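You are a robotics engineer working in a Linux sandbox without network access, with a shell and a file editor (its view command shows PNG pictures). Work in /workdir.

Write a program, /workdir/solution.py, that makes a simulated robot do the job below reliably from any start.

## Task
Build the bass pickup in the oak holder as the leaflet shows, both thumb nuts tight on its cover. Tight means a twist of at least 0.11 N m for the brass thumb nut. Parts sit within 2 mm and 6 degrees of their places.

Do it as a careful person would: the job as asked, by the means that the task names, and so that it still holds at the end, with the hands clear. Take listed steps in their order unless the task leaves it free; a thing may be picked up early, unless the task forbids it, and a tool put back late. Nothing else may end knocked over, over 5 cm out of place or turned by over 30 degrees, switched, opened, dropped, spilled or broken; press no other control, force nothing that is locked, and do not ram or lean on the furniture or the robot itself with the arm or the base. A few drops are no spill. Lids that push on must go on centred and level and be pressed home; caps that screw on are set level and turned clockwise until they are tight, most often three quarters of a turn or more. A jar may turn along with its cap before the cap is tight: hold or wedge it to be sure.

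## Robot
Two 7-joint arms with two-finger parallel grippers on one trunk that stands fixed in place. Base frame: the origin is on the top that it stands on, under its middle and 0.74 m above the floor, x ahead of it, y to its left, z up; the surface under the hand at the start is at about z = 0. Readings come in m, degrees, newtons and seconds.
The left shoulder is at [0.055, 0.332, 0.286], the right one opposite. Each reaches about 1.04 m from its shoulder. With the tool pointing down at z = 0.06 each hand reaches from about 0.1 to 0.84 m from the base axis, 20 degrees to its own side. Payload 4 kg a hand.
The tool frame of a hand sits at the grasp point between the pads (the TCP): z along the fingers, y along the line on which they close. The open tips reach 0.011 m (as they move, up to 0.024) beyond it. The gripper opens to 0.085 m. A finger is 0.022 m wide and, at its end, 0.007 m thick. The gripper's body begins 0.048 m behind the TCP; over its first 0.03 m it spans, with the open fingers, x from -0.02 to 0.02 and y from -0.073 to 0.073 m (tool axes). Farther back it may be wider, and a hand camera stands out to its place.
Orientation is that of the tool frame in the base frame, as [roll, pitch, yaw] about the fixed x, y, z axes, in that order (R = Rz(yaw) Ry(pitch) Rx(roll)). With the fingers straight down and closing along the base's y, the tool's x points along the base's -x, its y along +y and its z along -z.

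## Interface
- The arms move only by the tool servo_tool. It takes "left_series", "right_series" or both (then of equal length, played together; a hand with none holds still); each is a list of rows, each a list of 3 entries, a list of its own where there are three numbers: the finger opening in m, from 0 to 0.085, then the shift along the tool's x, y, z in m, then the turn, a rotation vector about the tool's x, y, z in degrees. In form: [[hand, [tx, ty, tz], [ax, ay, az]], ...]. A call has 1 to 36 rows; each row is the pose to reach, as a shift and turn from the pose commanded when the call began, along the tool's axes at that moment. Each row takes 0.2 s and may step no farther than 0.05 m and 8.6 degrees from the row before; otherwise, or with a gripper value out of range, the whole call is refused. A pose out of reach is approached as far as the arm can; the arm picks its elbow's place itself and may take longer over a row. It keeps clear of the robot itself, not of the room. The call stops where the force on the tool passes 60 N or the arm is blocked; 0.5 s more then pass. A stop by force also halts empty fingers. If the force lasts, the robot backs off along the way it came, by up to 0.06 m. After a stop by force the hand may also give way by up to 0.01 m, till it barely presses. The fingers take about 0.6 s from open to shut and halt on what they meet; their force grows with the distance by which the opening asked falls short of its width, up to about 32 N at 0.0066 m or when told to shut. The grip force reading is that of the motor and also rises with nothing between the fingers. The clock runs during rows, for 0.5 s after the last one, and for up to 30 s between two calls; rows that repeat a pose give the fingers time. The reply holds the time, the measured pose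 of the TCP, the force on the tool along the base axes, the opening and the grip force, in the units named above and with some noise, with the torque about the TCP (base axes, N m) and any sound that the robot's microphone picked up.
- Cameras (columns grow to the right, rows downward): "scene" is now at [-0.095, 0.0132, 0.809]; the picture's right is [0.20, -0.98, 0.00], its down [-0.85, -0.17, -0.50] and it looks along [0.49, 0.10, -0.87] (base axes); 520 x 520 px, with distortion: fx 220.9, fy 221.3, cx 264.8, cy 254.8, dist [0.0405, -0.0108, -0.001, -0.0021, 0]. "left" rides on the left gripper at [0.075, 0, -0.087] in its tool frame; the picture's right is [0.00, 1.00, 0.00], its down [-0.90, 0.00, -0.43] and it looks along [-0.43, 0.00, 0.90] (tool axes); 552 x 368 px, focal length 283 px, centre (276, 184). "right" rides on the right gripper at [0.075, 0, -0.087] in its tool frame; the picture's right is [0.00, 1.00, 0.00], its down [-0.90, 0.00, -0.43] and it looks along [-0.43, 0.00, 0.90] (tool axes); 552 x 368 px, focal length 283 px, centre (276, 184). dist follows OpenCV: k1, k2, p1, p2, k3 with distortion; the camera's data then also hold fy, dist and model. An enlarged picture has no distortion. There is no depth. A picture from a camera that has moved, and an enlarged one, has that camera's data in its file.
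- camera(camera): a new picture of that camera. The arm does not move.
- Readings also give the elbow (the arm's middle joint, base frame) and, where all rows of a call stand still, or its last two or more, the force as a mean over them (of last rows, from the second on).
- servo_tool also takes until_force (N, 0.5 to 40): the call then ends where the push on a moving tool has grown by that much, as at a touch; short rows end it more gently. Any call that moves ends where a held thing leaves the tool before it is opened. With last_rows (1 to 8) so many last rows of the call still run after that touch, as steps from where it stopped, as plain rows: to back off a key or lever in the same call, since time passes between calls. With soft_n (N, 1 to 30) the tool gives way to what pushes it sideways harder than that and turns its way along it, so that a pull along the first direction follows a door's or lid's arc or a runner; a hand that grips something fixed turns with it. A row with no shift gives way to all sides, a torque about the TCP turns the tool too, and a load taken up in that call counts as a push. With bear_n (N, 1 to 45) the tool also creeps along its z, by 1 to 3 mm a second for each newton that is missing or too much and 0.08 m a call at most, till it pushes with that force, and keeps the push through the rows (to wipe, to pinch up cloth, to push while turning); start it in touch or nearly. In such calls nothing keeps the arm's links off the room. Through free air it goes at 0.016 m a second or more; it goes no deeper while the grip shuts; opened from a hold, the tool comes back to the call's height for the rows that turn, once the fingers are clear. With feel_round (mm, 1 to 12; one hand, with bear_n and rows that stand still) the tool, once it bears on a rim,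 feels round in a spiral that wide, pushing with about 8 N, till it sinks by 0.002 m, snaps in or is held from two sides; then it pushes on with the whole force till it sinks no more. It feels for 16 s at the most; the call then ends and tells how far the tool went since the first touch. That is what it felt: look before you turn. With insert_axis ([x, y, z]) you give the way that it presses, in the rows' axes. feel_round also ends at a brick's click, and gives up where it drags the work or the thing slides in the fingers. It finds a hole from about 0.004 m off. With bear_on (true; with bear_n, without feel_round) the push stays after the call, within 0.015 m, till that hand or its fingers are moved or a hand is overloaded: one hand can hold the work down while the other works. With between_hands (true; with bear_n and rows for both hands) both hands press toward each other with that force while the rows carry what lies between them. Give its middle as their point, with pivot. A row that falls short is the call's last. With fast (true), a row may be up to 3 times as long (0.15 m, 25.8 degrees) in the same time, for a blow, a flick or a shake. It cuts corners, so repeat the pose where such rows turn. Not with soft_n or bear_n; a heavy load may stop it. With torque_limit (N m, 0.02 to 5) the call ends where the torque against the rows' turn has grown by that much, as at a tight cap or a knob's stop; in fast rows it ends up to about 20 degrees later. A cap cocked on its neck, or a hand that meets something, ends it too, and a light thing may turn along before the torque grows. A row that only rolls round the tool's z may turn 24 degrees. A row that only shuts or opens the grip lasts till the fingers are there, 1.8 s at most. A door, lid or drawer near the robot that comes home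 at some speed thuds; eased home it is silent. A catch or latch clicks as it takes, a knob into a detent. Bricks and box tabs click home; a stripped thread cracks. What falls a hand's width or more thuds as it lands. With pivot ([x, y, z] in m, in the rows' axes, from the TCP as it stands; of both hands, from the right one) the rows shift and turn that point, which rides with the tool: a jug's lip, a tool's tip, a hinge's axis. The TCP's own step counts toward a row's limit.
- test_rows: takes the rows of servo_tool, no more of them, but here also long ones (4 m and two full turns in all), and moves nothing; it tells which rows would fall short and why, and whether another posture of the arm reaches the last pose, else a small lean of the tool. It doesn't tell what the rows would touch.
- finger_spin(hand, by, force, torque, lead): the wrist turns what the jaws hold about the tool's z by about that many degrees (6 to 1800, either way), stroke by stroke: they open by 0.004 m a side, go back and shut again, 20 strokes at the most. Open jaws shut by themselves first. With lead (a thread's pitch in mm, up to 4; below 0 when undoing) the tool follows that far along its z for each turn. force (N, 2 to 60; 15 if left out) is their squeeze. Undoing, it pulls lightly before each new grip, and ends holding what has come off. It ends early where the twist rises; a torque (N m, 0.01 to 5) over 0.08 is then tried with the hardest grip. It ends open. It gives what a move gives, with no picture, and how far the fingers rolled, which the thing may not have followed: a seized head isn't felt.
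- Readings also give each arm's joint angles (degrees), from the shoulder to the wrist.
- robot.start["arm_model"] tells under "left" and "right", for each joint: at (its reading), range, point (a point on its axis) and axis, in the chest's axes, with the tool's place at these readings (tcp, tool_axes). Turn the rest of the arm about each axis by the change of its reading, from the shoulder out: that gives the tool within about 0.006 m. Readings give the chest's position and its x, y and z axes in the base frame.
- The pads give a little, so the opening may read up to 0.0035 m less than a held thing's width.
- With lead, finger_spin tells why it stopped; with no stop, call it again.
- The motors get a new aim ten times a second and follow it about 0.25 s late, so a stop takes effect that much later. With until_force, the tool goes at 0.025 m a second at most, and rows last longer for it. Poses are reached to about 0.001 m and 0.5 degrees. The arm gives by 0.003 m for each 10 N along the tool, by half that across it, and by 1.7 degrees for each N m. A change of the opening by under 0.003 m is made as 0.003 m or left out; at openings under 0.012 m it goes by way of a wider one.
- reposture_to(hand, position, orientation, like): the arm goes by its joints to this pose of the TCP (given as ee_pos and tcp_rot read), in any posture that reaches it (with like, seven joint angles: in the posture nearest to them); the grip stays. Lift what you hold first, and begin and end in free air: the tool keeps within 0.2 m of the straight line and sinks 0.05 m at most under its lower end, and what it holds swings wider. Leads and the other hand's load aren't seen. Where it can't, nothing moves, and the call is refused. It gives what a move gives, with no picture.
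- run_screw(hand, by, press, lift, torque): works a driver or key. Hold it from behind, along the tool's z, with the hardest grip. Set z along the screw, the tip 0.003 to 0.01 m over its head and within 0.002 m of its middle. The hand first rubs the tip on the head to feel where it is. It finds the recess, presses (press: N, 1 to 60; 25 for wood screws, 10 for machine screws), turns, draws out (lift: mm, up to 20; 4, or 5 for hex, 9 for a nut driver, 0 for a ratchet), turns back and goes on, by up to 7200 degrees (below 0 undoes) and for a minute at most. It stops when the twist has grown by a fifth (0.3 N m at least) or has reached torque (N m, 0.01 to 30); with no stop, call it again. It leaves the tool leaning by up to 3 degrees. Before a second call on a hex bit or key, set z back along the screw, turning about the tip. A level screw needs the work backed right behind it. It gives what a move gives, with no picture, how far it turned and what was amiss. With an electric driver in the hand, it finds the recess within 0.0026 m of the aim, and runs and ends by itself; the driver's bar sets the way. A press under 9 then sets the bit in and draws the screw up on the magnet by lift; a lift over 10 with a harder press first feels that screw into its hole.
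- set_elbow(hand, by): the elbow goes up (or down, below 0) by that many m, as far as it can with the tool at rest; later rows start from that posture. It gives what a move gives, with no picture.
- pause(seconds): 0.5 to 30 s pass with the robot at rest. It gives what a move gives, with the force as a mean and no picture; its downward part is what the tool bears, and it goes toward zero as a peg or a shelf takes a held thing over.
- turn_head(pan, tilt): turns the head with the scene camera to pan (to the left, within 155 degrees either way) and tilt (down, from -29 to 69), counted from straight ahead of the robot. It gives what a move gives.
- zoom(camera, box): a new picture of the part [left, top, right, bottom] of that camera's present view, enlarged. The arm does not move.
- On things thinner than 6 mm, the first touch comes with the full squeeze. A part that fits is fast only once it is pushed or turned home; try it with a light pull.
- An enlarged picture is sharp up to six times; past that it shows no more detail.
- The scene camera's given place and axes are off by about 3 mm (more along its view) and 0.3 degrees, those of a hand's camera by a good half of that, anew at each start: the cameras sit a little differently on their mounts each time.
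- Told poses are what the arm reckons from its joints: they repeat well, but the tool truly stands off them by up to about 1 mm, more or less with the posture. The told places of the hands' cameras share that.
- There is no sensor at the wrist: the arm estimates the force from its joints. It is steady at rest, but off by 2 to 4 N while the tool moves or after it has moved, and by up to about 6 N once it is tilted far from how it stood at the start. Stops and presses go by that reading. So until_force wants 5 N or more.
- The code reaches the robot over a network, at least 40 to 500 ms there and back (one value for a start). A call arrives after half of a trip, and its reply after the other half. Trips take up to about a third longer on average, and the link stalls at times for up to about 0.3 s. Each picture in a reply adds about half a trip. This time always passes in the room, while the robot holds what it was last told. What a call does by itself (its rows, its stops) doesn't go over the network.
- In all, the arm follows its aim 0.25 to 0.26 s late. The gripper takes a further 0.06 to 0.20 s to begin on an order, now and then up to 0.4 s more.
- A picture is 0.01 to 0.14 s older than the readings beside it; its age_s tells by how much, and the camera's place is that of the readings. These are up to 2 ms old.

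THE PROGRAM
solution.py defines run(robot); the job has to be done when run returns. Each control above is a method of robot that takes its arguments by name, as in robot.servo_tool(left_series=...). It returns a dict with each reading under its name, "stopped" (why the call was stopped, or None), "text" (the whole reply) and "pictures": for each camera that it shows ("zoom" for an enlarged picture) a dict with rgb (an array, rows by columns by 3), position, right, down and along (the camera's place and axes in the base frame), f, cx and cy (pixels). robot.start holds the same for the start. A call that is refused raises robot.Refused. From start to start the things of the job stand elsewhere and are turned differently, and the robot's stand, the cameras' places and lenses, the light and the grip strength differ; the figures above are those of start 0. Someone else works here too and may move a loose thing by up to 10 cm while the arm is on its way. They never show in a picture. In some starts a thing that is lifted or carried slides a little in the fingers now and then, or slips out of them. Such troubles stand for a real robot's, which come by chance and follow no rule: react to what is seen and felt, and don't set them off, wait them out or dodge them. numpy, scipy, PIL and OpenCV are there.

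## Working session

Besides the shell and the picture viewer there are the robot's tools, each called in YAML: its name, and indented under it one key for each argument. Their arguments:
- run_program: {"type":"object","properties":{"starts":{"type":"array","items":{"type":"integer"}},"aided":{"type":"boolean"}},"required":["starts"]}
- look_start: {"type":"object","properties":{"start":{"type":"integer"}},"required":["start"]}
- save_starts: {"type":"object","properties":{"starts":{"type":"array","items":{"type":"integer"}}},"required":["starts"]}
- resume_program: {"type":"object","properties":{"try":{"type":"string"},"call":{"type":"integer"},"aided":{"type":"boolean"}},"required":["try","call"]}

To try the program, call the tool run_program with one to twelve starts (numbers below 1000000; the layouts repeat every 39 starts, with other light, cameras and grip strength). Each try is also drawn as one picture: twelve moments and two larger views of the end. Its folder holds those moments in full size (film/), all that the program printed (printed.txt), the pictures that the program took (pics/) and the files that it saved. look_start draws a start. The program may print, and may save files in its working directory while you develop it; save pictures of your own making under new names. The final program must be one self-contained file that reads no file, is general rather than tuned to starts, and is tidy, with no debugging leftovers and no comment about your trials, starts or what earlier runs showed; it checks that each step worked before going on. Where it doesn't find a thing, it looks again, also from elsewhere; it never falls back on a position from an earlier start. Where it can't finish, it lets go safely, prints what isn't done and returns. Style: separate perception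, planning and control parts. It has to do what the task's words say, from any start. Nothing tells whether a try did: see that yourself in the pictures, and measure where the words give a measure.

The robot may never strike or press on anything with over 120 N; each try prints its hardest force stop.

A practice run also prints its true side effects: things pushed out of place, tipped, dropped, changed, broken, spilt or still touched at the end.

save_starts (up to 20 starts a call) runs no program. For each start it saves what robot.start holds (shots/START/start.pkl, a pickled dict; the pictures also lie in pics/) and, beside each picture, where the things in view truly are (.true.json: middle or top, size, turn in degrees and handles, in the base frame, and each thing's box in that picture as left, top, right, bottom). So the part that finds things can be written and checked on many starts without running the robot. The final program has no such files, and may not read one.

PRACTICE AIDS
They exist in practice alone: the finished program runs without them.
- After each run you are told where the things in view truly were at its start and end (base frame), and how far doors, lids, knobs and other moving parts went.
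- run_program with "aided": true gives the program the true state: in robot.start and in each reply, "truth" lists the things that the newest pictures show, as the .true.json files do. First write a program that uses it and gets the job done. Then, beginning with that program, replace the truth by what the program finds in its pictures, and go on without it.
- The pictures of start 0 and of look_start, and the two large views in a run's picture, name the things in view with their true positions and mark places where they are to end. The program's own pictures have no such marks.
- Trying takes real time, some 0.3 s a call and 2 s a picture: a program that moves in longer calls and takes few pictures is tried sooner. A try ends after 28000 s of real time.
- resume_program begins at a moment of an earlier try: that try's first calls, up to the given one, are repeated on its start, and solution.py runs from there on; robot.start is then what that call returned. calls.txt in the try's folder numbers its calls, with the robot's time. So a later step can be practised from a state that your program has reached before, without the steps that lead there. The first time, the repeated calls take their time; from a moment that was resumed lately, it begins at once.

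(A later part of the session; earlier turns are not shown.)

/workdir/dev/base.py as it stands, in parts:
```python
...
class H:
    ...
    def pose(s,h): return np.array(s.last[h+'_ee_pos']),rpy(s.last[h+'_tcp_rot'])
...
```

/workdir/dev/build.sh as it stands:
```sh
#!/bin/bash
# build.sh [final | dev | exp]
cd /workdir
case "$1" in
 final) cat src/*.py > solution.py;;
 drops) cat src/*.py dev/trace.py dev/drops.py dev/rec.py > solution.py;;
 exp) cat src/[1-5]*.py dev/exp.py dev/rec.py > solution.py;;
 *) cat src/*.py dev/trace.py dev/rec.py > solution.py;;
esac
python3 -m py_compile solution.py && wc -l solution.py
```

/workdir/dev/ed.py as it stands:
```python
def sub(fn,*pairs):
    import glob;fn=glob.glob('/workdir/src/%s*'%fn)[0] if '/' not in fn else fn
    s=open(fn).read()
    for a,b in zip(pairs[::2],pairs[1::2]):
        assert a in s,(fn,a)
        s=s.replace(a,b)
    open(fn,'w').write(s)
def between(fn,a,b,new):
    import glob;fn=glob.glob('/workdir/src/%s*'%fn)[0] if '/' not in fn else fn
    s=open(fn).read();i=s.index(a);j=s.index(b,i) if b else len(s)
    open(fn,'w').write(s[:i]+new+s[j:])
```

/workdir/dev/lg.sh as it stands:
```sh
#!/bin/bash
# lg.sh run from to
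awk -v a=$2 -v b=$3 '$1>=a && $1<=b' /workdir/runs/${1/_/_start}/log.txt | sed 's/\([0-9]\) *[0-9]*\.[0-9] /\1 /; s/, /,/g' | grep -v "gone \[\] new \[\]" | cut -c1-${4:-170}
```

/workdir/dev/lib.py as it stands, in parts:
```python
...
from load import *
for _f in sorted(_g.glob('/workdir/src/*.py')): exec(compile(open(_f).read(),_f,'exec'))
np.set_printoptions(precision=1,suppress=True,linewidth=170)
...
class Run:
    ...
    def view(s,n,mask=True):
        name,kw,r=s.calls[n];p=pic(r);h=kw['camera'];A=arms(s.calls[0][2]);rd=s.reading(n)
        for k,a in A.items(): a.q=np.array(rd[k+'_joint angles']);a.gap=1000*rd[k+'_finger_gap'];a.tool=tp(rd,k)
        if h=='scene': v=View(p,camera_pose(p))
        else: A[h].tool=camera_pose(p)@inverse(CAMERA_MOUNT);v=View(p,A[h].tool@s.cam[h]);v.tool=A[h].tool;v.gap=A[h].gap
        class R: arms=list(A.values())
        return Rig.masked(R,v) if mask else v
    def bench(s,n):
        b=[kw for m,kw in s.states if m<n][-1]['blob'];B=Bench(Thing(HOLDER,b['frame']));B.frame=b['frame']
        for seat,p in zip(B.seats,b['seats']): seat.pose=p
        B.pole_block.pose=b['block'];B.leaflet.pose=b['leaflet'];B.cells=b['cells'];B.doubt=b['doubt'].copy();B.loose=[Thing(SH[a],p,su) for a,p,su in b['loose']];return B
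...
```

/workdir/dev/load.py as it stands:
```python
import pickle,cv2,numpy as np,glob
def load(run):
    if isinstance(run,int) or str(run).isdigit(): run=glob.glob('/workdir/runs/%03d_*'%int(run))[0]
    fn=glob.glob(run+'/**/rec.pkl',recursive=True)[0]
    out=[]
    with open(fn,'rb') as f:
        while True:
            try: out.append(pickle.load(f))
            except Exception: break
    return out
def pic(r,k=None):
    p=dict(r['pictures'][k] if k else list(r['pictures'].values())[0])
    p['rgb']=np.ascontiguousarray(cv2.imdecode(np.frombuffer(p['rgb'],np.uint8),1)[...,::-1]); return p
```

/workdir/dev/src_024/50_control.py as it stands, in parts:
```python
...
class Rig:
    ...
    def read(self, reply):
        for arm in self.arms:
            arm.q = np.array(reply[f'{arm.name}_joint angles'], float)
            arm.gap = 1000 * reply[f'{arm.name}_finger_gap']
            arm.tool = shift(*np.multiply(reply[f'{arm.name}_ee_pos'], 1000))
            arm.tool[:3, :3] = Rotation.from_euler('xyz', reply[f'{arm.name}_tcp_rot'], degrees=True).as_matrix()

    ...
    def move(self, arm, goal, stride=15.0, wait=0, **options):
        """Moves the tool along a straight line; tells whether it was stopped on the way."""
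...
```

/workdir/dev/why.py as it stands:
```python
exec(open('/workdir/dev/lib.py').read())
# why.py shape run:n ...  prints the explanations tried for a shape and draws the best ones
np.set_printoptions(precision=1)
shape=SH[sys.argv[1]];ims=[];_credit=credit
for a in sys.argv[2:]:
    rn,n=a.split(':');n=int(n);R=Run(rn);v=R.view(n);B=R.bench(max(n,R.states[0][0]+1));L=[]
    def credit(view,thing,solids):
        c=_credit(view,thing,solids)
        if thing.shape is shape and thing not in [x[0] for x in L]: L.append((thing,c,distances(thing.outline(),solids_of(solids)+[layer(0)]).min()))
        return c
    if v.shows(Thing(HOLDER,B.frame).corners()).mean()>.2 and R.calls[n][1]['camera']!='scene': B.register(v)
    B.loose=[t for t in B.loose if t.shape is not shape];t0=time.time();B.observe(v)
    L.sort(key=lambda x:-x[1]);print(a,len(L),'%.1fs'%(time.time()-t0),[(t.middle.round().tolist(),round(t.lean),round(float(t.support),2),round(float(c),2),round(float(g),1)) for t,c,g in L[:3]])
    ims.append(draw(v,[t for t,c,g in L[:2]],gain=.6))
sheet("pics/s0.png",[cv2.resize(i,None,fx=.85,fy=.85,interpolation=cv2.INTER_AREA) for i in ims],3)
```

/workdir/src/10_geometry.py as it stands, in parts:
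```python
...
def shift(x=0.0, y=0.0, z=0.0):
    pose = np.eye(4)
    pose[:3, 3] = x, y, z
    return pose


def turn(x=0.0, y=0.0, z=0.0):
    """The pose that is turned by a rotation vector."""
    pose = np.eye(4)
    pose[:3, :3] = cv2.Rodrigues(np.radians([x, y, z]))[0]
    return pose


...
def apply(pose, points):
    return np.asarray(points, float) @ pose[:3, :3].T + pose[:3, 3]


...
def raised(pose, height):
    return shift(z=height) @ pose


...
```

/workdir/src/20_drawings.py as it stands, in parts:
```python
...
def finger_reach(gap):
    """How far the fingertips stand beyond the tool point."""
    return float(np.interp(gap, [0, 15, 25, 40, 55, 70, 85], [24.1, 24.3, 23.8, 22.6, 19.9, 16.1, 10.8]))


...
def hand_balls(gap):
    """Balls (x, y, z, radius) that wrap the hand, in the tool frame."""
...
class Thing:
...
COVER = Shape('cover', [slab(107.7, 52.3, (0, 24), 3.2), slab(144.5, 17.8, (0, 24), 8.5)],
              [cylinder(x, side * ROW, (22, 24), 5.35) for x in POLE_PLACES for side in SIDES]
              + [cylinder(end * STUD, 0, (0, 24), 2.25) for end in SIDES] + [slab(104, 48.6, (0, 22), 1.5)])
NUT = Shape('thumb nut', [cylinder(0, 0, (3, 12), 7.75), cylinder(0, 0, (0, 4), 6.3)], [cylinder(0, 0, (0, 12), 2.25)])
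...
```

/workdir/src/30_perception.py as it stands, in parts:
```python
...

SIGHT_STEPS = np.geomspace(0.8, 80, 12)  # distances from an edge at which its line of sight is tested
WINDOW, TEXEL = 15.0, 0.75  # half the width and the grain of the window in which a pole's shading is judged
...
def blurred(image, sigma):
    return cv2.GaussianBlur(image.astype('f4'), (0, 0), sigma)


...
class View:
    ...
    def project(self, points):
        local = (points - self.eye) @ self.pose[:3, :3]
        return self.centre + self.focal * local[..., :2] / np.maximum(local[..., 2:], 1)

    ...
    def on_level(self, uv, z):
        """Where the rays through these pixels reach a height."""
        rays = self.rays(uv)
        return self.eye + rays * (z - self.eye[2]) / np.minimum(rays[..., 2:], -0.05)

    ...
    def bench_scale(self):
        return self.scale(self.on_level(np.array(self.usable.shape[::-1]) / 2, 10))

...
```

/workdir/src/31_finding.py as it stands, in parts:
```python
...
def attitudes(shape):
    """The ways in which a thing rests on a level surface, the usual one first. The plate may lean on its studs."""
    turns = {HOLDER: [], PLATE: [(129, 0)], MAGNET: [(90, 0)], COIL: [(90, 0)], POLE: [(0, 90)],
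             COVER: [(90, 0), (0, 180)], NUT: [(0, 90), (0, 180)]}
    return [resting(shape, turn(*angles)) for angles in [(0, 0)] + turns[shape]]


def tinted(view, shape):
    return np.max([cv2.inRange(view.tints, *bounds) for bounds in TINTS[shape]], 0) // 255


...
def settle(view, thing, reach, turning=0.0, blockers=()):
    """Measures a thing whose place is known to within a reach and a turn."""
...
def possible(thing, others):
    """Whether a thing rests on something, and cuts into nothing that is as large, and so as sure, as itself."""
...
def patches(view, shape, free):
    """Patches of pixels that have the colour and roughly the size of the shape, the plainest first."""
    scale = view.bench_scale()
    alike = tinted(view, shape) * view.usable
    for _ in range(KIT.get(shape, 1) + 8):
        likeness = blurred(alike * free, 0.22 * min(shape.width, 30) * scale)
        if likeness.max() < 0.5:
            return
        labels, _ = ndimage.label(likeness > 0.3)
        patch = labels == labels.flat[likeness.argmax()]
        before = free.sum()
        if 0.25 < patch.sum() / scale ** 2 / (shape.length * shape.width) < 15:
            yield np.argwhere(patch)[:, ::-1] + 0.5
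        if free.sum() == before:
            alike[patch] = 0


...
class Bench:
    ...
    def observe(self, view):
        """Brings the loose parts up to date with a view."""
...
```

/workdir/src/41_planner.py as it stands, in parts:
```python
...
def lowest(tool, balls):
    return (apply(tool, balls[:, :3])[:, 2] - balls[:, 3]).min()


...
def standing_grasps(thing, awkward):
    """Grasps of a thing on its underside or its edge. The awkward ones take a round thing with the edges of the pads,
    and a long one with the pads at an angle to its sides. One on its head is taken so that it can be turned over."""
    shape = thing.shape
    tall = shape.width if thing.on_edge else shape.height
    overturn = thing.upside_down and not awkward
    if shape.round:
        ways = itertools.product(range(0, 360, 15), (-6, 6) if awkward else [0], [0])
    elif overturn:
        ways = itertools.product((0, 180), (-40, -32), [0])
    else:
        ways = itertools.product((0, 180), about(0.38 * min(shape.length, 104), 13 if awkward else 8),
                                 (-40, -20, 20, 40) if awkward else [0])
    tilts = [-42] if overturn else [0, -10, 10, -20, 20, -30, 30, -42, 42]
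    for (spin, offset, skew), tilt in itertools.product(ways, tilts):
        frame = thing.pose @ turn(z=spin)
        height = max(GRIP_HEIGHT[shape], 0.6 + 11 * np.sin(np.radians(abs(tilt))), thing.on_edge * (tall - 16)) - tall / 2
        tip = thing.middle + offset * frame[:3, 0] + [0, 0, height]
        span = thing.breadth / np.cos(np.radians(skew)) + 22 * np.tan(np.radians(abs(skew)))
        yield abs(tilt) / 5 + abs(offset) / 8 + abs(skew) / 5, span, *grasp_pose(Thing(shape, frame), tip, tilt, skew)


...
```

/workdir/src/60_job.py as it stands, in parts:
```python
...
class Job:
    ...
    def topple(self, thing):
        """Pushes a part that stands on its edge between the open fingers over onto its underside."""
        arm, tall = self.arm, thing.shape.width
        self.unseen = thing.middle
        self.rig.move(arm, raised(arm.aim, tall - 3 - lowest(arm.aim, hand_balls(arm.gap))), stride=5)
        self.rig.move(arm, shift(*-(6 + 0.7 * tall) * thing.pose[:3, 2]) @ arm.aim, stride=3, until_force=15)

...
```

```bash
cd /workdir; export OMP_NUM_THREADS=1 OPENBLAS_NUM_THREADS=1; cat > /tmp/t.py <<'EOF'
exec(open('/workdir/dev/lib.py').read())
R=Run('024_34');ims=[]
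_c=credit;_p=patches
def credit(view,thing,o):
    c=_c(view,thing,o)
    if thing.shape is NUT: print('   ',thing.middle,round(thing.lean),round(thing.support,2),round(c,2),possible(thing,o))
    return c
def patches(view,shape,free):
    if shape is NUT:
        a=tinted(view,shape);sc=view.bench_scale();uv=view.project(np.array([353,14,28.]));x,y=uv.astype(int)
        print('likeness',[blurred(m,.22*15.5*sc)[y-15:y+15,x-15:x+15].max().round(2) for m in (a,a*view.usable,a*view.usable*free)])
    for p in _p(view,shape,free):
        if shape is NUT: print('patch',len(p),view.on_level(p.mean(0),28))
        yield p
for n in (617,):
    v=R.view(n);B=R.bench(n);B.observe(v);print([(t.shape.name,t.middle) for t in B.loose],[s.name for s in B.seats if s.pose is None])
    v=R.view(n);P=max((settle(v,Thing(NUT,shift(353,13,21)@turn(z=a)@attitudes(NUT)[1]),3,6) for a in range(0,360,12)),key=lambda t:t.support);print(P.middle,P.support,P.pose[:3,2])
EOF
python3 /tmp/t.py | awk '!s[$0]++' | cut -c1-160 | head -30; dev/lg.sh 024_34 612 632
```

```text
likeness [np.float32(0.69), np.float32(0.67), np.float32(0.67)]
patch 442 [352.   12.6  28. ]
    [355.1  11.7  22. ] 0 0.21 0.0 False
    [355.4  10.4  27. ] 0 0.2 0.0 True
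    [351.8  19.2  23.6] 90 0.15 0.0 False
    [351.2  18.2  28.6] 90 0.24 0.0 False
    [355.1  11.8  22. ] 0 0.16 0.0 False
    [351.5  11.3  27. ] 0 0.21 0.1 True
[] ['left thumb nut']
[355.2  11.6  28.7] 0.33721482205037157 [-1.   0.1  0. ]
 612 DROP thumb nut@[349.2,12.8,78.5] h-72 up1.00 s1.00
 614 !! SETBACK left thumb nut the thumb nut has slipped out of the fingers
 617 look_at [[349.2,12.5,20.0],210] -> view
 617 attempt == left thumb nut open
 619 look_at [[231.7,377.6,8.0]] -> view
 621 look_at [[453.9,-141.5,8.0]] -> view
 623 look_at [[492.7,138.7,8.0]] -> view
 625 look_at [[552.0,299.0,8.0]] -> view
 627 look_at [[232.4,197.6,8.0]] -> view
 630 look_at [[513.3,-1.2,8.0]] -> view
 630 !! SETBACK left thumb nut no thumb nut is to be found
 631 register s0.59 d=[-1.6,-0.0,0.1,0.0,0.0,-0.5]
 631 inspect False [0.0,0.0,0.0,0.0,-0.0,-0.0] s0.00
```

```bash
cd /workdir; export OMP_NUM_THREADS=1 OPENBLAS_NUM_THREADS=1; RUNS="023_30 023_26 023_28 022_11 022_13 022_3 024_1 024_24 024_37 024_38"; ls -d runs/023_* | tr '\n' ' '; echo; (time python3 dev/evalfind.py 5 $(ls -d runs/023_* runs/024_start{1,37,38} | sed 's/runs\///; s/start//')) 2>&1 | grep -v "^$\|user\|sys"; cp /tmp/res.pkl /tmp/res_new.pkl
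```

```text
runs/023_start14 runs/023_start15 runs/023_start16 runs/023_start21 runs/023_start22 runs/023_start23 runs/023_start25 runs/023_start26 runs/023_start28 runs/023_start30 runs/023_start6 runs/023_start7 
views 187 cpu 3.14 max 18.74
base plate | scene 0/0 s0.00/0.00 fp0(0.00) | far 6/6 s0.64/0.68 fp0(0.00) | near 0/0 s0.00/0.00 fp0(0.00)
magnet     | scene 5/6 s0.61/0.76 fp0(0.00) | far 2/5 s0.51/0.64 fp0(0.00) | near 6/7 s0.72/0.88 fp0(0.00)
coil       | scene 20/20 s0.68/0.74 fp0(0.00) | far 9/9 s0.77/0.78 fp0(0.00) | near 1/1 s0.69/0.69 fp0(0.00)
pole       | scene 112/118 s0.66/0.79 fp45(1.39) | far 37/40 s0.57/0.74 fp1(0.82) | near 54/67 s0.58/0.74 fp5(0.68)
cover      | scene 0/0 s0.00/0.00 fp0(0.00) | far 6/6 s0.63/0.68 fp0(0.00) | near 0/0 s0.00/0.00 fp0(0.00)
thumb nut  | scene 14/16 s0.67/0.73 fp1(0.76) | far 18/18 s0.68/0.75 fp1(0.83) | near 15/16 s0.70/0.76 fp1(0.65)
real	5m23.424s
```

```bash
cd /workdir; export OMP_NUM_THREADS=1 OPENBLAS_NUM_THREADS=1; sed -i "s#_g.glob('/workdir/src/\*.py')#_g.glob('/workdir/'+__import__('os').environ.get('SRC','src')+'/*.py')#" dev/lib.py; (time SRC=dev/src_024 python3 dev/evalfind.py 5 $(ls -d runs/023_* runs/024_start{1,37,38} | sed 's/runs\///; s/start//')) 2>&1 | grep -v "^$\|user\|sys"; cp /tmp/res.pkl /tmp/res_old.pkl
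```

```text
views 187 cpu 2.59 max 15.05
base plate | scene 0/0 s0.00/0.00 fp0(0.00) | far 6/6 s0.64/0.68 fp0(0.00) | near 0/0 s0.00/0.00 fp0(0.00)
magnet     | scene 6/6 s0.51/0.73 fp0(0.00) | far 2/5 s0.50/0.64 fp0(0.00) | near 6/7 s0.72/0.89 fp0(0.00)
coil       | scene 20/20 s0.65/0.72 fp0(0.00) | far 9/9 s0.68/0.69 fp0(0.00) | near 1/1 s0.61/0.61 fp0(0.00)
pole       | scene 112/118 s0.66/0.78 fp45(1.39) | far 37/40 s0.57/0.74 fp1(0.82) | near 54/67 s0.58/0.74 fp5(0.68)
cover      | scene 0/0 s0.00/0.00 fp0(0.00) | far 6/6 s0.63/0.68 fp0(0.00) | near 0/0 s0.00/0.00 fp0(0.00)
thumb nut  | scene 14/16 s0.68/0.74 fp1(0.76) | far 18/18 s0.69/0.75 fp1(0.82) | near 14/16 s0.70/0.77 fp1(0.67)
real	4m28.160s
```

```bash
cd /workdir; cat dev/resume.py; python3 dev/resume.py 024_32 477 "cover" 12
```

```text
# resume.py run call [action]  -> builds solution.py that goes on from the state noted at/before that call
from lib import *
import subprocess
name,n=sys.argv[1],int(sys.argv[2]);R=Run(name);m,st=[(m,kw) for m,kw in R.states if m<=n][-1];print('state at',m,st['seat'])
b=dict(st['blob'],anchor=R.states[0][1]['blob']['frame'],lenses={k:{a:(np.zeros(pic({'pictures':{'zoom':p}})['rgb'].shape[:2]+(0,)) if a=='rgb' else v) for a,v in p.items()} for k,p in R.calls[0][2]['pictures'].items()},model=R.calls[0][2]['arm_model'],q0=R.calls[0][2])
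b.pop('q0')
subprocess.run('dev/build.sh dev',shell=True);s=open('solution.py').read()
code='''
import base64,pickle as _p,zlib
_B=_p.loads(zlib.decompress(base64.b64decode(%r)))
def _resumed(robot):
    robot.start=dict(robot.start,arm_model=_B['model'],pictures=_B['lenses'])
    job=Job(robot);SH={s.name:s for s in KIT};b=_B
    B=job.bench=job.planner.bench=Bench(Thing(HOLDER,b['anchor']));B.frame=b['frame']
    for seat,p in zip(B.seats,b['seats']): seat.pose=p
    B.pole_block.pose=b['block'];B.leaflet.pose=b['leaflet'];B.cells=b['cells'];B.doubt=b['doubt'].copy();B.loose=[Thing(SH[a],p,su) for a,p,su in b['loose']]
    job.tight={s for s in B.seats if s.name in b['tight']}
    for a in job.rig.arms:
        a.camera,a.asked_gap,aim,held=b['arms'][a.name];a.held=held and Thing(SH[held[0]],held[1])
        if a.name==b['arm']: job.arm=a
    arm=job.arm
    try:
        %s
        for seat in B.seats[1:]: 
            if job.done(seat): continue
            for _ in range(%d):
                try: job.attempt(seat)
                except Setback: pass
                if job.done(seat): break
            else: break
            if seat.name==%r: break
    finally: job.finish()
    print('undone',job.undone()[:3],_SB[:5])
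_run=_resumed
'''%(__import__('base64').b64encode(__import__('zlib').compress(pickle.dumps(b))),sys.argv[5] if len(sys.argv)>5 else 'pass',int(sys.argv[4]) if len(sys.argv)>4 else 12,sys.argv[3] if len(sys.argv)>3 else '')
open('solution.py','w').write(s+code)
2344 solution.py
state at 474 cover
```

resume_program:
  try: "024_start32"
  call: 474
  aided: true

```text
start 32: the program ran to its end; ended at 1153 s after 48 calls; force stops 0; side effects: none; picture: runs/025_start32/film.png
truly, at the start (base frame, m): pickup base plate middle [0.18, 0.216, 0.019], turned 71.0 degrees; bar magnet middle [0.425, -0.04, 0.003], turned 96.0 degrees; wound coil middle [0.356, 0.51, 0.007], turned 180.0 degrees; bar magnet middle [0.26, -0.135, 0.003], turned 98.0 degrees; wound coil middle [0.44, 0.32, 0.007], turned 9.0 degrees; steel pole middle [0.353, 0.357, 0.01], turned 135.0 degrees; steel pole middle [0.45, 0.477, 0.01], turned 33.0 degrees; steel pole middle [0.399, 0.13, 0.01], turned 2.0 degrees; steel pole middle [0.307, 0.298, 0.01], turned 120.0 degrees; steel pole middle [0.398, 0.102, 0.01], turned -73.0 degrees; steel pole middle [0.411, 0.242, 0.01], turned -171.0 degrees; steel pole middle [0.45, 0.102, 0.01], turned 14.0 degrees; pickup cover middle [0.348, -0.038, 0.012], turned -76.0 degrees; brass thumb nut middle [0.341, 0.415, 0.006], turned -90.0 degrees; brass thumb nut middle [0.439, 0.205, 0.006], turned 153.0 degrees; pickup leaflet middle [0.617, 0.177, 0.133], turned -89.0 degrees
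truly, at the end (base frame, m): pickup base plate middle [0.335, 0.177, 0.035], turned 90.0 degrees; wound coil middle [0.323, 0.177, 0.035], turned 90.0 degrees; wound coil middle [0.347, 0.177, 0.035], turned -90.0 degrees; steel pole middle [0.323, 0.213, 0.037], turned -34.0 degrees; steel pole middle [0.323, 0.177, 0.037], turned -147.0 degrees; steel pole middle [0.347, 0.195, 0.037], turned 124.0 degrees; steel pole middle [0.323, 0.141, 0.037], turned 33.0 degrees; steel pole middle [0.347, 0.141, 0.037], turned 49.0 degrees; steel pole middle [0.347, 0.159, 0.037], turned 78.0 degrees; steel pole middle [0.323, 0.159, 0.037], turned -57.0 degrees; steel pole middle [0.347, 0.213, 0.037], turned -170.0 degrees; steel pole middle [0.323, 0.195, 0.037], turned 100.0 degrees; steel pole middle [0.347, 0.177, 0.037], turned 11.0 degrees; pickup cover middle [0.335, 0.178, 0.033], turned 90.0 degrees; brass thumb nut middle [0.341, 0.415, 0.006], turned -90.0 degrees; brass thumb nut middle [0.455, 0.217, 0.006], turned 147.0 degrees
undone ['right thumb nut', 'left thumb nut'] []
real time 46 cpu 13
```

```bash
cd /workdir; dev/lg.sh 025_32 0 100 190; python3 dev/resume.py 024_31 41 "base plate" 14
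```

```text
   2 look_at [[493.0,157.7,8.0]] -> view
   2 observe gone [] new ['cover@[458.9,88.8,12.3] h-117 up-1.00 s0.57']
   2 fetching [cover@[458.9,88.8,12.3] h-117 up-1.00 s0.57,Move(left [438.0,48.3,24.5] tilt-42 yaw-117 gap68 c15.6)]
   4 fetching [cover@[458.9,88.8,12.3] h-117 up-1.00 s0.57,Move(left [438.0,48.3,24.5] tilt-42 yaw-117 gap68 c14.8)]
   6 lower -0.1 err [-0.4 -0.4] z 24.4
   8 attempt == cover open
   8 bring [cover] -> None
   8 setting_down Move(left [387.2,-74.1,102.1] tilt78 yaw-121 gap64 c6.6)
  17 lower 1.2 err [0.3 0.1] z 101.3
  18 attempt == cover open
  23 look_at [[370.8,-102.8,67.9],210] -> view
  23 observe gone [] new ['cover@[382.7,-86.5,12.2] h58 up1.00 s0.66']
  23 attempt == cover open
  23 fetching [cover@[382.7,-86.5,12.2] h58 up1.00 s0.66,Move(left [382.7,-86.5,29.6] tilt0 yaw-122 gap68 c2.9)]
  25 fetching [cover@[382.7,-86.4,12.4] h58 up1.00 s0.66,Move(left [382.7,-86.4,29.8] tilt0 yaw-122 gap68 c2.2)]
  27 lower -0.4 err [0.3 0.3] z 29.4
  29 attempt == cover open
  31 held [0.9,0.0,0.0,0.1,0.5,-0.0] s0.65
  31 register s0.70 d=[-0.1,0.9,-0.4,-0.0,0.1,-0.7]
  31 remeasure base plate off=[-0.8,-0.3,0.0,0.0,0.0,0.2]
  31 bring [cover] -> Move(left [336.0,177.3,50.9] tilt1 yaw-90 gap56 c1.1)
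  33 lower -0.0 err [-0.2 -0.3] z 87.9
  34 held [-0.1,0.0,-0.0,0.1,-0.0,-0.0] s0.61
  34 register s0.90 d=[-0.3,0.3,0.4,-0.0,-0.0,0.2]
  34 remeasure base plate off=[-0.8,-0.5,0.0,0.0,0.0,0.2]
  36 lower 33.4 err [-1.  -0.7] z 83.7
  38 lower -0.5 err [-0.9  0.2] z 87.8
  39 held [-0.0,-0.0,-0.1,0.0,0.1,0.0] s0.60
  39 register s0.87 d=[0.1,0.3,-0.3,-0.0,0.0,0.1]
  39 remeasure base plate off=[0.6,-0.5,0.0,0.0,0.0,0.2]
  41 lower 0.8 err [-0.1  0.8] z 50.9
  41 insert cover True
  42 attempt == cover open
  46 register s0.52 d=[0.5,-0.2,0.4,0.1,-0.0,-0.2]
  46 inspect True [0.0,-0.1,-0.3,0.1,0.3,0.2] s0.42
  46 remeasure cover off=[0.1,-0.3,-0.0,0.0,0.0,0.1]
  46 attempt == cover done
2344 solution.py
state at 36 base plate
```

View /workdir/runs/025_start32/film.png

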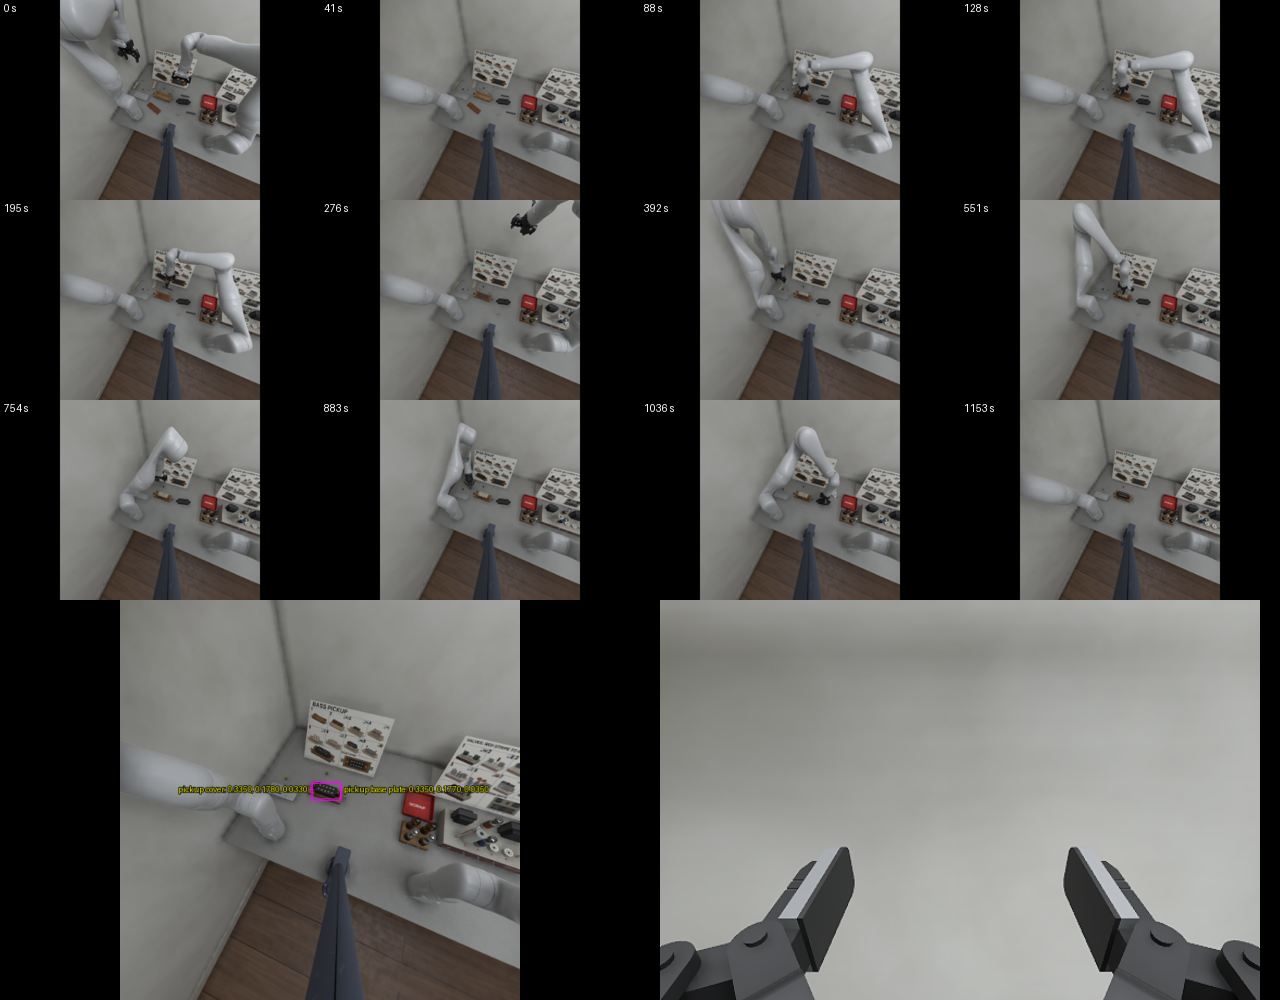

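resume_program:
  try: "024_start31"
  call: 36
  aided: true

```text
start 31: the program ran to its end; ended at 407 s after 111 calls; force stops 0; side effects: none; picture: runs/026_start31/film.png
truly, at the start (base frame, m): pickup base plate middle [0.215, -0.101, 0.019], turned -101.0 degrees; bar magnet middle [0.411, 0.04, 0.003], turned 66.0 degrees; wound coil middle [0.435, 0.204, 0.007], turned 146.0 degrees; bar magnet middle [0.461, -0.224, 0.003], turned 124.0 degrees; wound coil middle [0.18, 0.109, 0.007], turned -57.0 degrees; steel pole middle [0.362, 0.238, 0.01], turned -166.0 degrees; steel pole middle [0.348, 0.32, 0.01], turned -112.0 degrees; steel pole middle [0.44, 0.364, 0.01], turned -97.0 degrees; steel pole middle [0.416, 0.134, 0.01], turned 7.0 degrees; steel pole middle [0.479, 0.129, 0.01], turned -128.0 degrees; steel pole middle [0.347, 0.284, 0.01], turned 140.0 degrees; steel pole middle [0.38, 0.344, 0.01], turned -136.0 degrees; steel pole middle [0.398, 0.1, 0.01], turned -23.0 degrees; steel pole middle [0.409, 0.343, 0.01], turned -16.0 degrees; pickup cover middle [0.355, -0.137, 0.012], turned 110.0 degrees; brass thumb nut middle [0.388, 0.306, 0.006], turned -155.0 degrees
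truly, at the end (base frame, m): pickup base plate middle [0.334, 0.077, 0.035], turned -90.0 degrees; bar magnet middle [0.411, 0.04, 0.003], turned 66.0 degrees; wound coil middle [0.435, 0.204, 0.007], turned 146.0 degrees; bar magnet middle [0.461, -0.224, 0.003], turned 124.0 degrees; wound coil middle [0.18, 0.109, 0.007], turned -58.0 degrees; steel pole middle [0.362, 0.238, 0.01], turned -166.0 degrees; steel pole middle [0.348, 0.32, 0.01], turned -112.0 degrees; steel pole middle [0.44, 0.364, 0.01], turned -97.0 degrees; steel pole middle [0.416, 0.134, 0.01], turned 7.0 degrees; steel pole middle [0.479, 0.129, 0.01], turned -128.0 degrees; steel pole middle [0.347, 0.284, 0.01], turned 140.0 degrees; steel pole middle [0.38, 0.344, 0.01], turned -136.0 degrees; steel pole middle [0.398, 0.1, 0.01], turned -23.0 degrees; steel pole middle [0.409, 0.343, 0.01], turned -16.0 degrees; pickup cover middle [0.355, -0.137, 0.012], turned 110.0 degrees; brass thumb nut middle [0.388, 0.306, 0.006], turned -155.0 degrees
undone ['base plate', 'far magnet', 'near magnet'] ['15 no base plate is to be found', '45 no base plate is to be found', '64 no base plate is to be found', '90 the fingers did not get hold of the base plate']
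real time 187 cpu 117
```

```bash
cd /workdir; dev/lg.sh 026_31 0 100 190 | head -50; python3 dev/resume.py 024_33 504 "cover" 16
```

```text
   3 look_at [[132.4,376.9,8.0]] -> view
   5 look_at [[53.9,16.6,8.0]] -> view
   7 look_at [[493.8,18.4,8.0]] -> view
  11 look_at [[554.5,-141.4,8.0]] -> view
  15 look_at [[513.3,138.5,8.0]] -> view
  15 !! SETBACK base plate no base plate is to be found
  17 register s0.67 d=[-0.5,-0.3,0.3,-0.0,-0.0,0.0]
  17 inspect False [0.2,-0.3,2.1,-1.2,0.5,0.1] s0.14
  19 register s0.68 d=[0.4,0.1,-0.2,-0.0,0.0,-0.0]
  19 inspect False [0.4,-0.7,0.9,0.1,0.4,-0.4] s0.11
  21 look_at [[333.6,77.7,16.9],210] -> view
  21 observe gone [] new ['base plate@[238.0,28.4,12.0] h-76 up-0.66 s0.71']
  21 attempt == base plate open
  21 fetching [base plate@[238.0,28.4,12.0] h-76 up-0.66 s0.71,Move(right [208.0,46.0,67.9] tilt0 yaw30 gap0 c0.2 stroke [73. 18.])]
  23 fetching [base plate@[237.3,28.4,14.1] h-77 up-0.64 s0.46,Move(right [208.3,46.2,70.1] tilt0 yaw30 gap0 c0.0 stroke [73. 18.])]
  25 lower -0.2 err [0.2 0.4] z 42.8
  27 drag [base plate@[310.6,45.8,14.1] h-77 up-0.64 s0.46,Move(right [208.3,46.2,70.1] tilt0 yaw30 gap0 c0.0 stroke [73. 18.])] -> None
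  27 attempt == base plate open
  31 look_at [[273.8,37.2,28.1],210] -> view
  31 observe gone ['base plate@[310.6,45.8,14.1] h-77 up-0.64 s0.46'] new []
  31 attempt == base plate open
  33 look_at [[313.7,57.6,8.0]] -> view
  35 look_at [[433.3,138.1,8.0]] -> view
  37 look_at [[93.9,16.7,8.0]] -> view
  39 look_at [[172.9,257.1,8.0]] -> view
  41 look_at [[254.4,-122.6,8.0]] -> view
  43 look_at [[494.4,-121.6,8.0]] -> view
  45 look_at [[512.8,278.5,8.0]] -> view
  45 !! SETBACK base plate no base plate is to be found
  47 register s0.70 d=[-0.2,-0.0,0.1,0.0,-0.0,-0.0]
  47 inspect False [0.4,-0.1,2.0,-0.9,1.0,0.3] s0.13
  49 register s0.65 d=[0.1,0.1,-0.2,-0.0,0.0,0.0]
  49 inspect False [0.4,-0.6,0.9,0.1,0.4,-0.4] s0.10
  51 look_at [[333.8,77.6,17.1],210] -> view
  51 attempt == base plate open
  53 look_at [[433.3,138.1,8.0]] -> view
  55 look_at [[173.5,97.1,8.0]] -> view
  57 look_at [[332.6,317.7,8.0]] -> view
  59 look_at [[394.8,-222.0,8.0]] -> view
  62 look_at [[52.4,376.6,8.0]] -> view
  64 look_at [[214.4,-122.8,8.0]] -> view
  64 observe gone [] new ['base plate@[253.4,35.8,15.8] h-90 up-0.57 s0.49']
  64 !! SETBACK base plate no base plate is to be found
  66 register s0.75 d=[-0.2,1.0,-0.3,0.0,-0.0,-0.1]
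  66 inspect False [0.2,0.2,2.0,1.2,0.5,-0.3] s0.13
  68 register s0.80 d=[-0.3,-0.3,0.2,0.0,-0.0,0.0]
  68 inspect False [-0.5,0.5,1.9,-0.8,-0.1,0.2] s0.11
  70 look_at [[333.8,77.5,17.0],210] -> view
  70 attempt == base plate open
  70 fetching [base plate@[254.2,36.7,14.0] h-91 up-0.57 s0.61,Move(right [233.0,60.9,70.2] tilt0 yaw-150 gap0 c0.3 stroke [75. -1.])]
2344 solution.py
state at 504 cover
```

```bash
cd /workdir; dev/lg.sh 026_31 71 120 190 | head -50; export OMP_NUM_THREADS=1 OPENBLAS_NUM_THREADS=1; python3 dev/why.py "base plate" 026_31:31 026_31:51 026_31:55 2>&1| cut -c1-230 | tail -4
```

```text
  72 fetching [base plate@[253.9,36.0,14.8] h-91 up-0.57 s0.53,Move(right [232.8,60.3,70.9] tilt0 yaw-150 gap0 c0.0 stroke [75. -1.])]
  74 lower 0.3 err [ 0.2 -0.4] z 44.1
  76 drag [base plate@[329.1,34.7,14.8] h-91 up-0.57 s0.53,Move(right [232.8,60.3,70.9] tilt0 yaw-150 gap0 c0.0 stroke [75. -1.])] -> None
  76 attempt == base plate open
  80 register s0.72 d=[0.5,0.1,0.0,-0.0,0.0,-0.0]
  80 inspect False [0.3,-0.0,2.0,1.6,0.7,-0.3] s0.14
  82 register s0.77 d=[-0.5,0.0,0.0,0.0,-0.0,0.0]
  82 inspect False [-0.3,0.3,2.0,0.1,0.2,-0.2] s0.12
  84 look_at [[291.4,35.5,28.8],210] -> view
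  84 observe gone ['base plate@[329.1,34.7,14.8] h-91 up-0.57 s0.53'] new ['base plate@[254.2,39.2,19.0] h89 up1.00 s0.63']
  84 attempt == base plate open
  84 fetching [base plate@[254.2,39.2,19.0] h89 up1.00 s0.63,Move(right [253.5,0.2,21.5] tilt0 yaw49 gap85 c15.1)]
  86 fetching [base plate@[254.2,39.2,19.0] h89 up1.00 s0.63,Move(right [253.5,0.2,21.5] tilt0 yaw49 gap85 c13.7)]
  88 lower -0.4 err [-0.2  0.3] z 21.1
  90 !! SETBACK base plate the fingers did not get hold of the base plate
  93 look_at [[254.2,39.2,19.0],210] -> view
  93 observe gone [] new ['base plate@[248.3,48.8,19.0] h95 up1.00 s0.64']
  93 attempt == base plate open
  93 fetching [base plate@[248.3,48.8,19.0] h95 up1.00 s0.64,Move(right [248.3,48.8,21.5] tilt0 yaw95 gap61 c5.5)]
  95 fetching [base plate@[248.6,48.9,19.1] h95 up1.00 s0.68,Move(right [248.6,48.9,21.6] tilt0 yaw95 gap61 c5.6)]
  97 lower -0.5 err [ 0.2 -0.4] z 21.1
  99 attempt == base plate open
 101 held [-0.1,0.0,0.5,0.1,-0.1,0.2] s0.53
 101 register s1.03 d=[0.6,-0.7,0.1,0.0,0.0,0.2]
 101 bring [base plate] -> Move(right [333.6,77.8,37.8] tilt-0 yaw90 gap56 c0.1)
 103 lower -0.5 err [-0.4  0.2] z 46.1
 104 held [0.1,0.0,-0.1,0.1,0.0,-0.0] s0.52
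 104 register s0.68 d=[-0.5,-0.0,-0.0,0.0,-0.0,-0.3]
 106 lower 0.7 err [ 0.3 -0.3] z 37.6
 106 insert base plate True
 107 attempt == base plate open
026_31:31 9 4.5s [([254.0, 36.0, 15.0], 51, 0.45, 0.39, 1.4), ([254.0, 36.0, 15.0], 51, 0.45, 0.39, 1.4), ([258.0, 18.0, 19.0], 0, 0.1, 0.1, 0.2)]
026_31:51 7 6.0s [([247.0, 63.0, 19.0], 0, 0.09, 0.09, 0.0), ([270.0, 52.0, 29.0], 43, 0.19, 0.08, 0.3), ([285.0, 65.0, 63.0], 18, 0.12, 0.0, 14.2)]
026_31:55 16 6.4s [([257.0, 36.0, 15.0], 50, 0.37, 0.31, 0.3), ([257.0, 35.0, 14.0], 50, 0.37, 0.31, 0.2), ([279.0, 34.0, 36.0], 12, 0.12, 0.01, 2.0)]
```

resume_program:
  try: "024_start33"
  call: 504
  aided: true

```text
start 33: the program ran to its end; ended at 1283 s after 65 calls; force stops 0; side effects: none; picture: runs/027_start33/film.png
truly, at the start (base frame, m): pickup base plate middle [0.288, 0.033, 0.019], turned 53.0 degrees; bar magnet middle [0.239, 0.176, 0.003], turned 23.0 degrees; bar magnet middle [0.478, 0.401, 0.003], turned -78.0 degrees; wound coil middle [0.476, 0.55, 0.007], turned -96.0 degrees; steel pole middle [0.416, 0.545, 0.01], turned 143.0 degrees; steel pole middle [0.373, 0.427, 0.01], turned -3.0 degrees; steel pole middle [0.404, 0.39, 0.01], turned -4.0 degrees; steel pole middle [0.459, 0.328, 0.01], turned 8.0 degrees; pickup cover middle [0.445, 0.198, 0.012], turned -68.0 degrees; burnt valve middle [0.296, -0.151, 0.063], turned -105.0 degrees; output valve middle [0.242, -0.151, 0.063], turned -62.0 degrees; pickup leaflet middle [0.617, 0.293, 0.133], turned -90.0 degrees; burnt valve middle [0.296, -0.215, 0.063], turned -55.0 degrees; scrap tray middle [0.429, -0.181, 0.015], turned -90.0 degrees; pole block middle [0.259, 0.492, 0.006], turned -90.0 degrees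; output valve middle [0.242, -0.215, 0.063], turned -122.0 degrees
truly, at the end (base frame, m): pickup base plate middle [0.335, 0.277, 0.035], turned 90.0 degrees; wound coil middle [0.323, 0.277, 0.035], turned -90.0 degrees; bar magnet middle [0.322, 0.277, 0.024], turned -90.0 degrees; wound coil middle [0.347, 0.278, 0.035], turned -90.0 degrees; steel pole middle [0.323, 0.277, 0.037], turned 98.0 degrees; steel pole middle [0.323, 0.295, 0.037], turned -125.0 degrees; steel pole middle [0.347, 0.296, 0.037], turned 123.0 degrees; steel pole middle [0.347, 0.277, 0.037], turned -34.0 degrees; steel pole middle [0.323, 0.313, 0.037], turned -78.0 degrees; steel pole middle [0.347, 0.241, 0.037], turned -101.0 degrees; steel pole middle [0.347, 0.314, 0.037], turned 34.0 degrees; steel pole middle [0.347, 0.259, 0.037], turned -20.0 degrees; steel pole middle [0.322, 0.241, 0.037], turned -169.0 degrees; steel pole middle [0.323, 0.259, 0.037], turned 124.0 degrees; pickup cover middle [0.335, 0.277, 0.033], turned 90.0 degrees; brass thumb nut middle [0.327, 0.417, 0.006], turned 114.0 degrees
undone ['right thumb nut', 'left thumb nut'] ['11 the cover has slipped out of the fingers']
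real time 66 cpu 21
```

```bash
cd /workdir; dev/lg.sh 027_33 0 100 170 | grep -v "register\|remeasure" | head -50; sed -i 's/^SIGHT_STEPS = np.geomspace(0.8, 80, 12) /SIGHT_STEPS = np.r_[0.8, 1.6, 2.8, 4.5:46:4.5, 56, 75] /' src/30_perception.py; grep -n SIGHT_STEPS src/30*; python3 dev/resume.py 024_36 201 "near coil" 24
```

```text
   3 look_at [[194.2,115.5,8.0]] -> view
   5 look_at [[513.5,257.1,8.0]] -> view
   5 observe gone [] new ['cover@[397.0,257.7,26.1] h-88 up-0.00 s0.72']
   5 fetching [cover@[397.0,257.7,26.1] h-88 up-0.00 s0.72,Move(left [397.0,257.7,60.1] tilt0 yaw92 gap40 c0.5)]
   7 fetching [cover@[397.2,258.1,26.2] h-89 up-0.00 s0.61,Move(left [397.2,258.1,60.2] tilt0 yaw91 gap40 c0.0)]
   9 lower 0.1 err [0. 0.] z 60.3
  11 !! SETBACK cover the cover has slipped out of the fingers
  14 inspect False [1.2,0.9,-1.5,3.9,-0.6,0.0] s0.24
  16 inspect False [-0.5,1.9,-3.8,3.5,2.2,0.8] s0.27
  18 look_at [[397.2,258.1,26.2],210] -> view
  18 observe gone [] new ['cover@[465.9,260.4,12.1] h-73 up-1.00 s0.64']
  18 attempt == cover open
  18 fetching [cover@[465.9,260.4,12.1] h-73 up-1.00 s0.64,Move(left [452.6,304.0,24.2] tilt-42 yaw107 gap68 c16.1)]
  20 fetching [cover@[465.9,260.4,12.1] h-73 up-1.00 s0.64,Move(left [452.6,304.0,24.2] tilt-42 yaw107 gap68 c14.9)]
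  22 lower -0.0 err [ 0.3 -0.2] z 24.2
  24 attempt == cover open
  24 bring [cover] -> None
  24 setting_down Move(left [405.9,63.1,102.0] tilt78 yaw30 gap64 c5.9)
  35 lower 0.4 err [-0.2  0.4] z 100.4
  36 attempt == cover open
  44 look_at [[434.6,80.1,67.0],210] -> view
  44 observe gone [] new ['cover@[411.9,66.8,12.1] h30 up1.00 s0.73']
  44 attempt == cover open
  44 fetching [cover@[411.9,66.8,12.1] h30 up1.00 s0.73,Move(left [411.9,66.8,29.5] tilt0 yaw30 gap68 c4.0)]
  46 fetching [cover@[411.9,66.7,12.1] h30 up1.00 s0.80,Move(left [411.9,66.7,29.5] tilt0 yaw30 gap68 c3.4)]
  48 lower -0.1 err [-0.  -0.1] z 29.4
  50 attempt == cover open
  52 held [-0.2,0.0,-0.3,0.1,0.3,0.0] s0.64
  52 bring [cover] -> Move(left [335.0,277.7,52.5] tilt0 yaw90 gap56 c2.6)
  54 lower -0.7 err [-0.1 -0. ] z 88.8
  55 held [-0.0,0.0,0.0,0.0,0.0,0.0] s0.63
  57 lower 0.1 err [-0.8  0.2] z 51.4
  57 insert cover True
  58 attempt == cover open
  62 inspect True [-0.9,-0.0,-1.1,0.4,0.1,0.3] s0.38
  62 attempt == cover done
5:SIGHT_STEPS = np.r_[0.8, 1.6, 2.8, 4.5:46:4.5, 56, 75]  # distances from an edge at which its line of sight is tested
104:        path = edges[:, 0] + SIGHT_STEPS[:, None, None] * sight
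2344 solution.py
state at 199 far coil
```

```bash
cd /workdir; cat > /tmp/e.py <<'EOF'
exec(open('/workdir/dev/ed.py').read())
sub('41',"""        ways = itertools.product((0, 180), (-40, -32), [0])
""","""        ways = itertools.product((0, 180), (-40, -32), [0])
    elif shape is COVER and thing.on_edge:  # it is hollow but for its ends
        ways = itertools.product((0, 180), (-52, 52), [0])
""","thing.on_edge * (tall - 16))","thing.on_edge * (tall - 30))")
sub('60',"""        self.rig.move(arm, raised(arm.aim, tall - 3 - lowest(arm.aim, hand_balls(arm.gap))), stride=5)
""","""        middle = shift(*(thing.middle - apply(arm.aim, [0, 0, finger_reach(arm.gap)]))[:2]) @ arm.aim
        self.rig.move(arm, raised(middle, tall - 3 - lowest(middle, hand_balls(arm.gap))), stride=5)
""")
EOF
python3 /tmp/e.py; python3 dev/resume.py 024_36 201 "near coil" 24
```

```text
2347 solution.py
state at 199 far coil
```

resume_program:
  try: "024_start36"
  call: 199
  aided: true

```text
start 36: the program ran to its end; ended at 935 s after 172 calls; force stops 0; side effects: none; picture: runs/028_start36/film.png
truly, at the start (base frame, m): pickup base plate middle [0.168, -0.155, 0.019], turned 1.0 degrees; bar magnet middle [0.467, 0.093, 0.003], turned 101.0 degrees; wound coil middle [0.342, 0.277, 0.007], turned 109.0 degrees; bar magnet middle [0.547, -0.198, 0.003], turned 77.0 degrees; wound coil middle [0.464, 0.286, 0.007], turned -78.0 degrees; steel pole middle [0.271, -0.037, 0.01], turned -113.0 degrees; steel pole middle [0.414, 0.323, 0.01], turned -179.0 degrees; steel pole middle [0.516, 0.359, 0.01], turned -83.0 degrees; steel pole middle [0.281, -0.191, 0.01], turned 47.0 degrees; steel pole middle [0.262, 0.166, 0.01], turned 43.0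 degrees; steel pole middle [0.257, 0.052, 0.01], turned 14.0 degrees; steel pole middle [0.414, 0.087, 0.01], turned -25.0 degrees; pickup cover middle [0.358, -0.19, 0.012], turned 112.0 degrees; brass thumb nut middle [0.32, -0.072, 0.006], turned -57.0 degrees; pole block middle [0.259, 0.292, 0.006], turned -90.0 degrees; pickup leaflet middle [0.604, 0.079, 0.133], turned -92.0 degrees
truly, at the end (base frame, m): pickup base plate middle [0.334, 0.078, 0.035], turned 90.0 degrees; bar magnet middle [0.322, 0.078, 0.024], turned 90.0 degrees; wound coil middle [0.44, 0.225, 0.011], turned -120.0 degrees; wound coil middle [0.346, 0.078, 0.035], turned -90.0 degrees; steel pole middle [0.414, 0.323, 0.01], turned -179.0 degrees; steel pole middle [0.516, 0.359, 0.01], turned -83.0 degrees; steel pole middle [0.262, 0.166, 0.01], turned 43.0 degrees; steel pole middle [0.257, 0.052, 0.01], turned 14.0 degrees; steel pole middle [0.494, 0.072, 0.005], turned 107.0 degrees; steel pole middle [0.237, 0.134, 0.01], turned 82.0 degrees; pickup cover middle [0.358, -0.19, 0.012], turned 112.0 degrees
undone ['near coil', 'far pole 1', 'far pole 2'] ['137 no coil is to be found']
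real time 198 cpu 72
```

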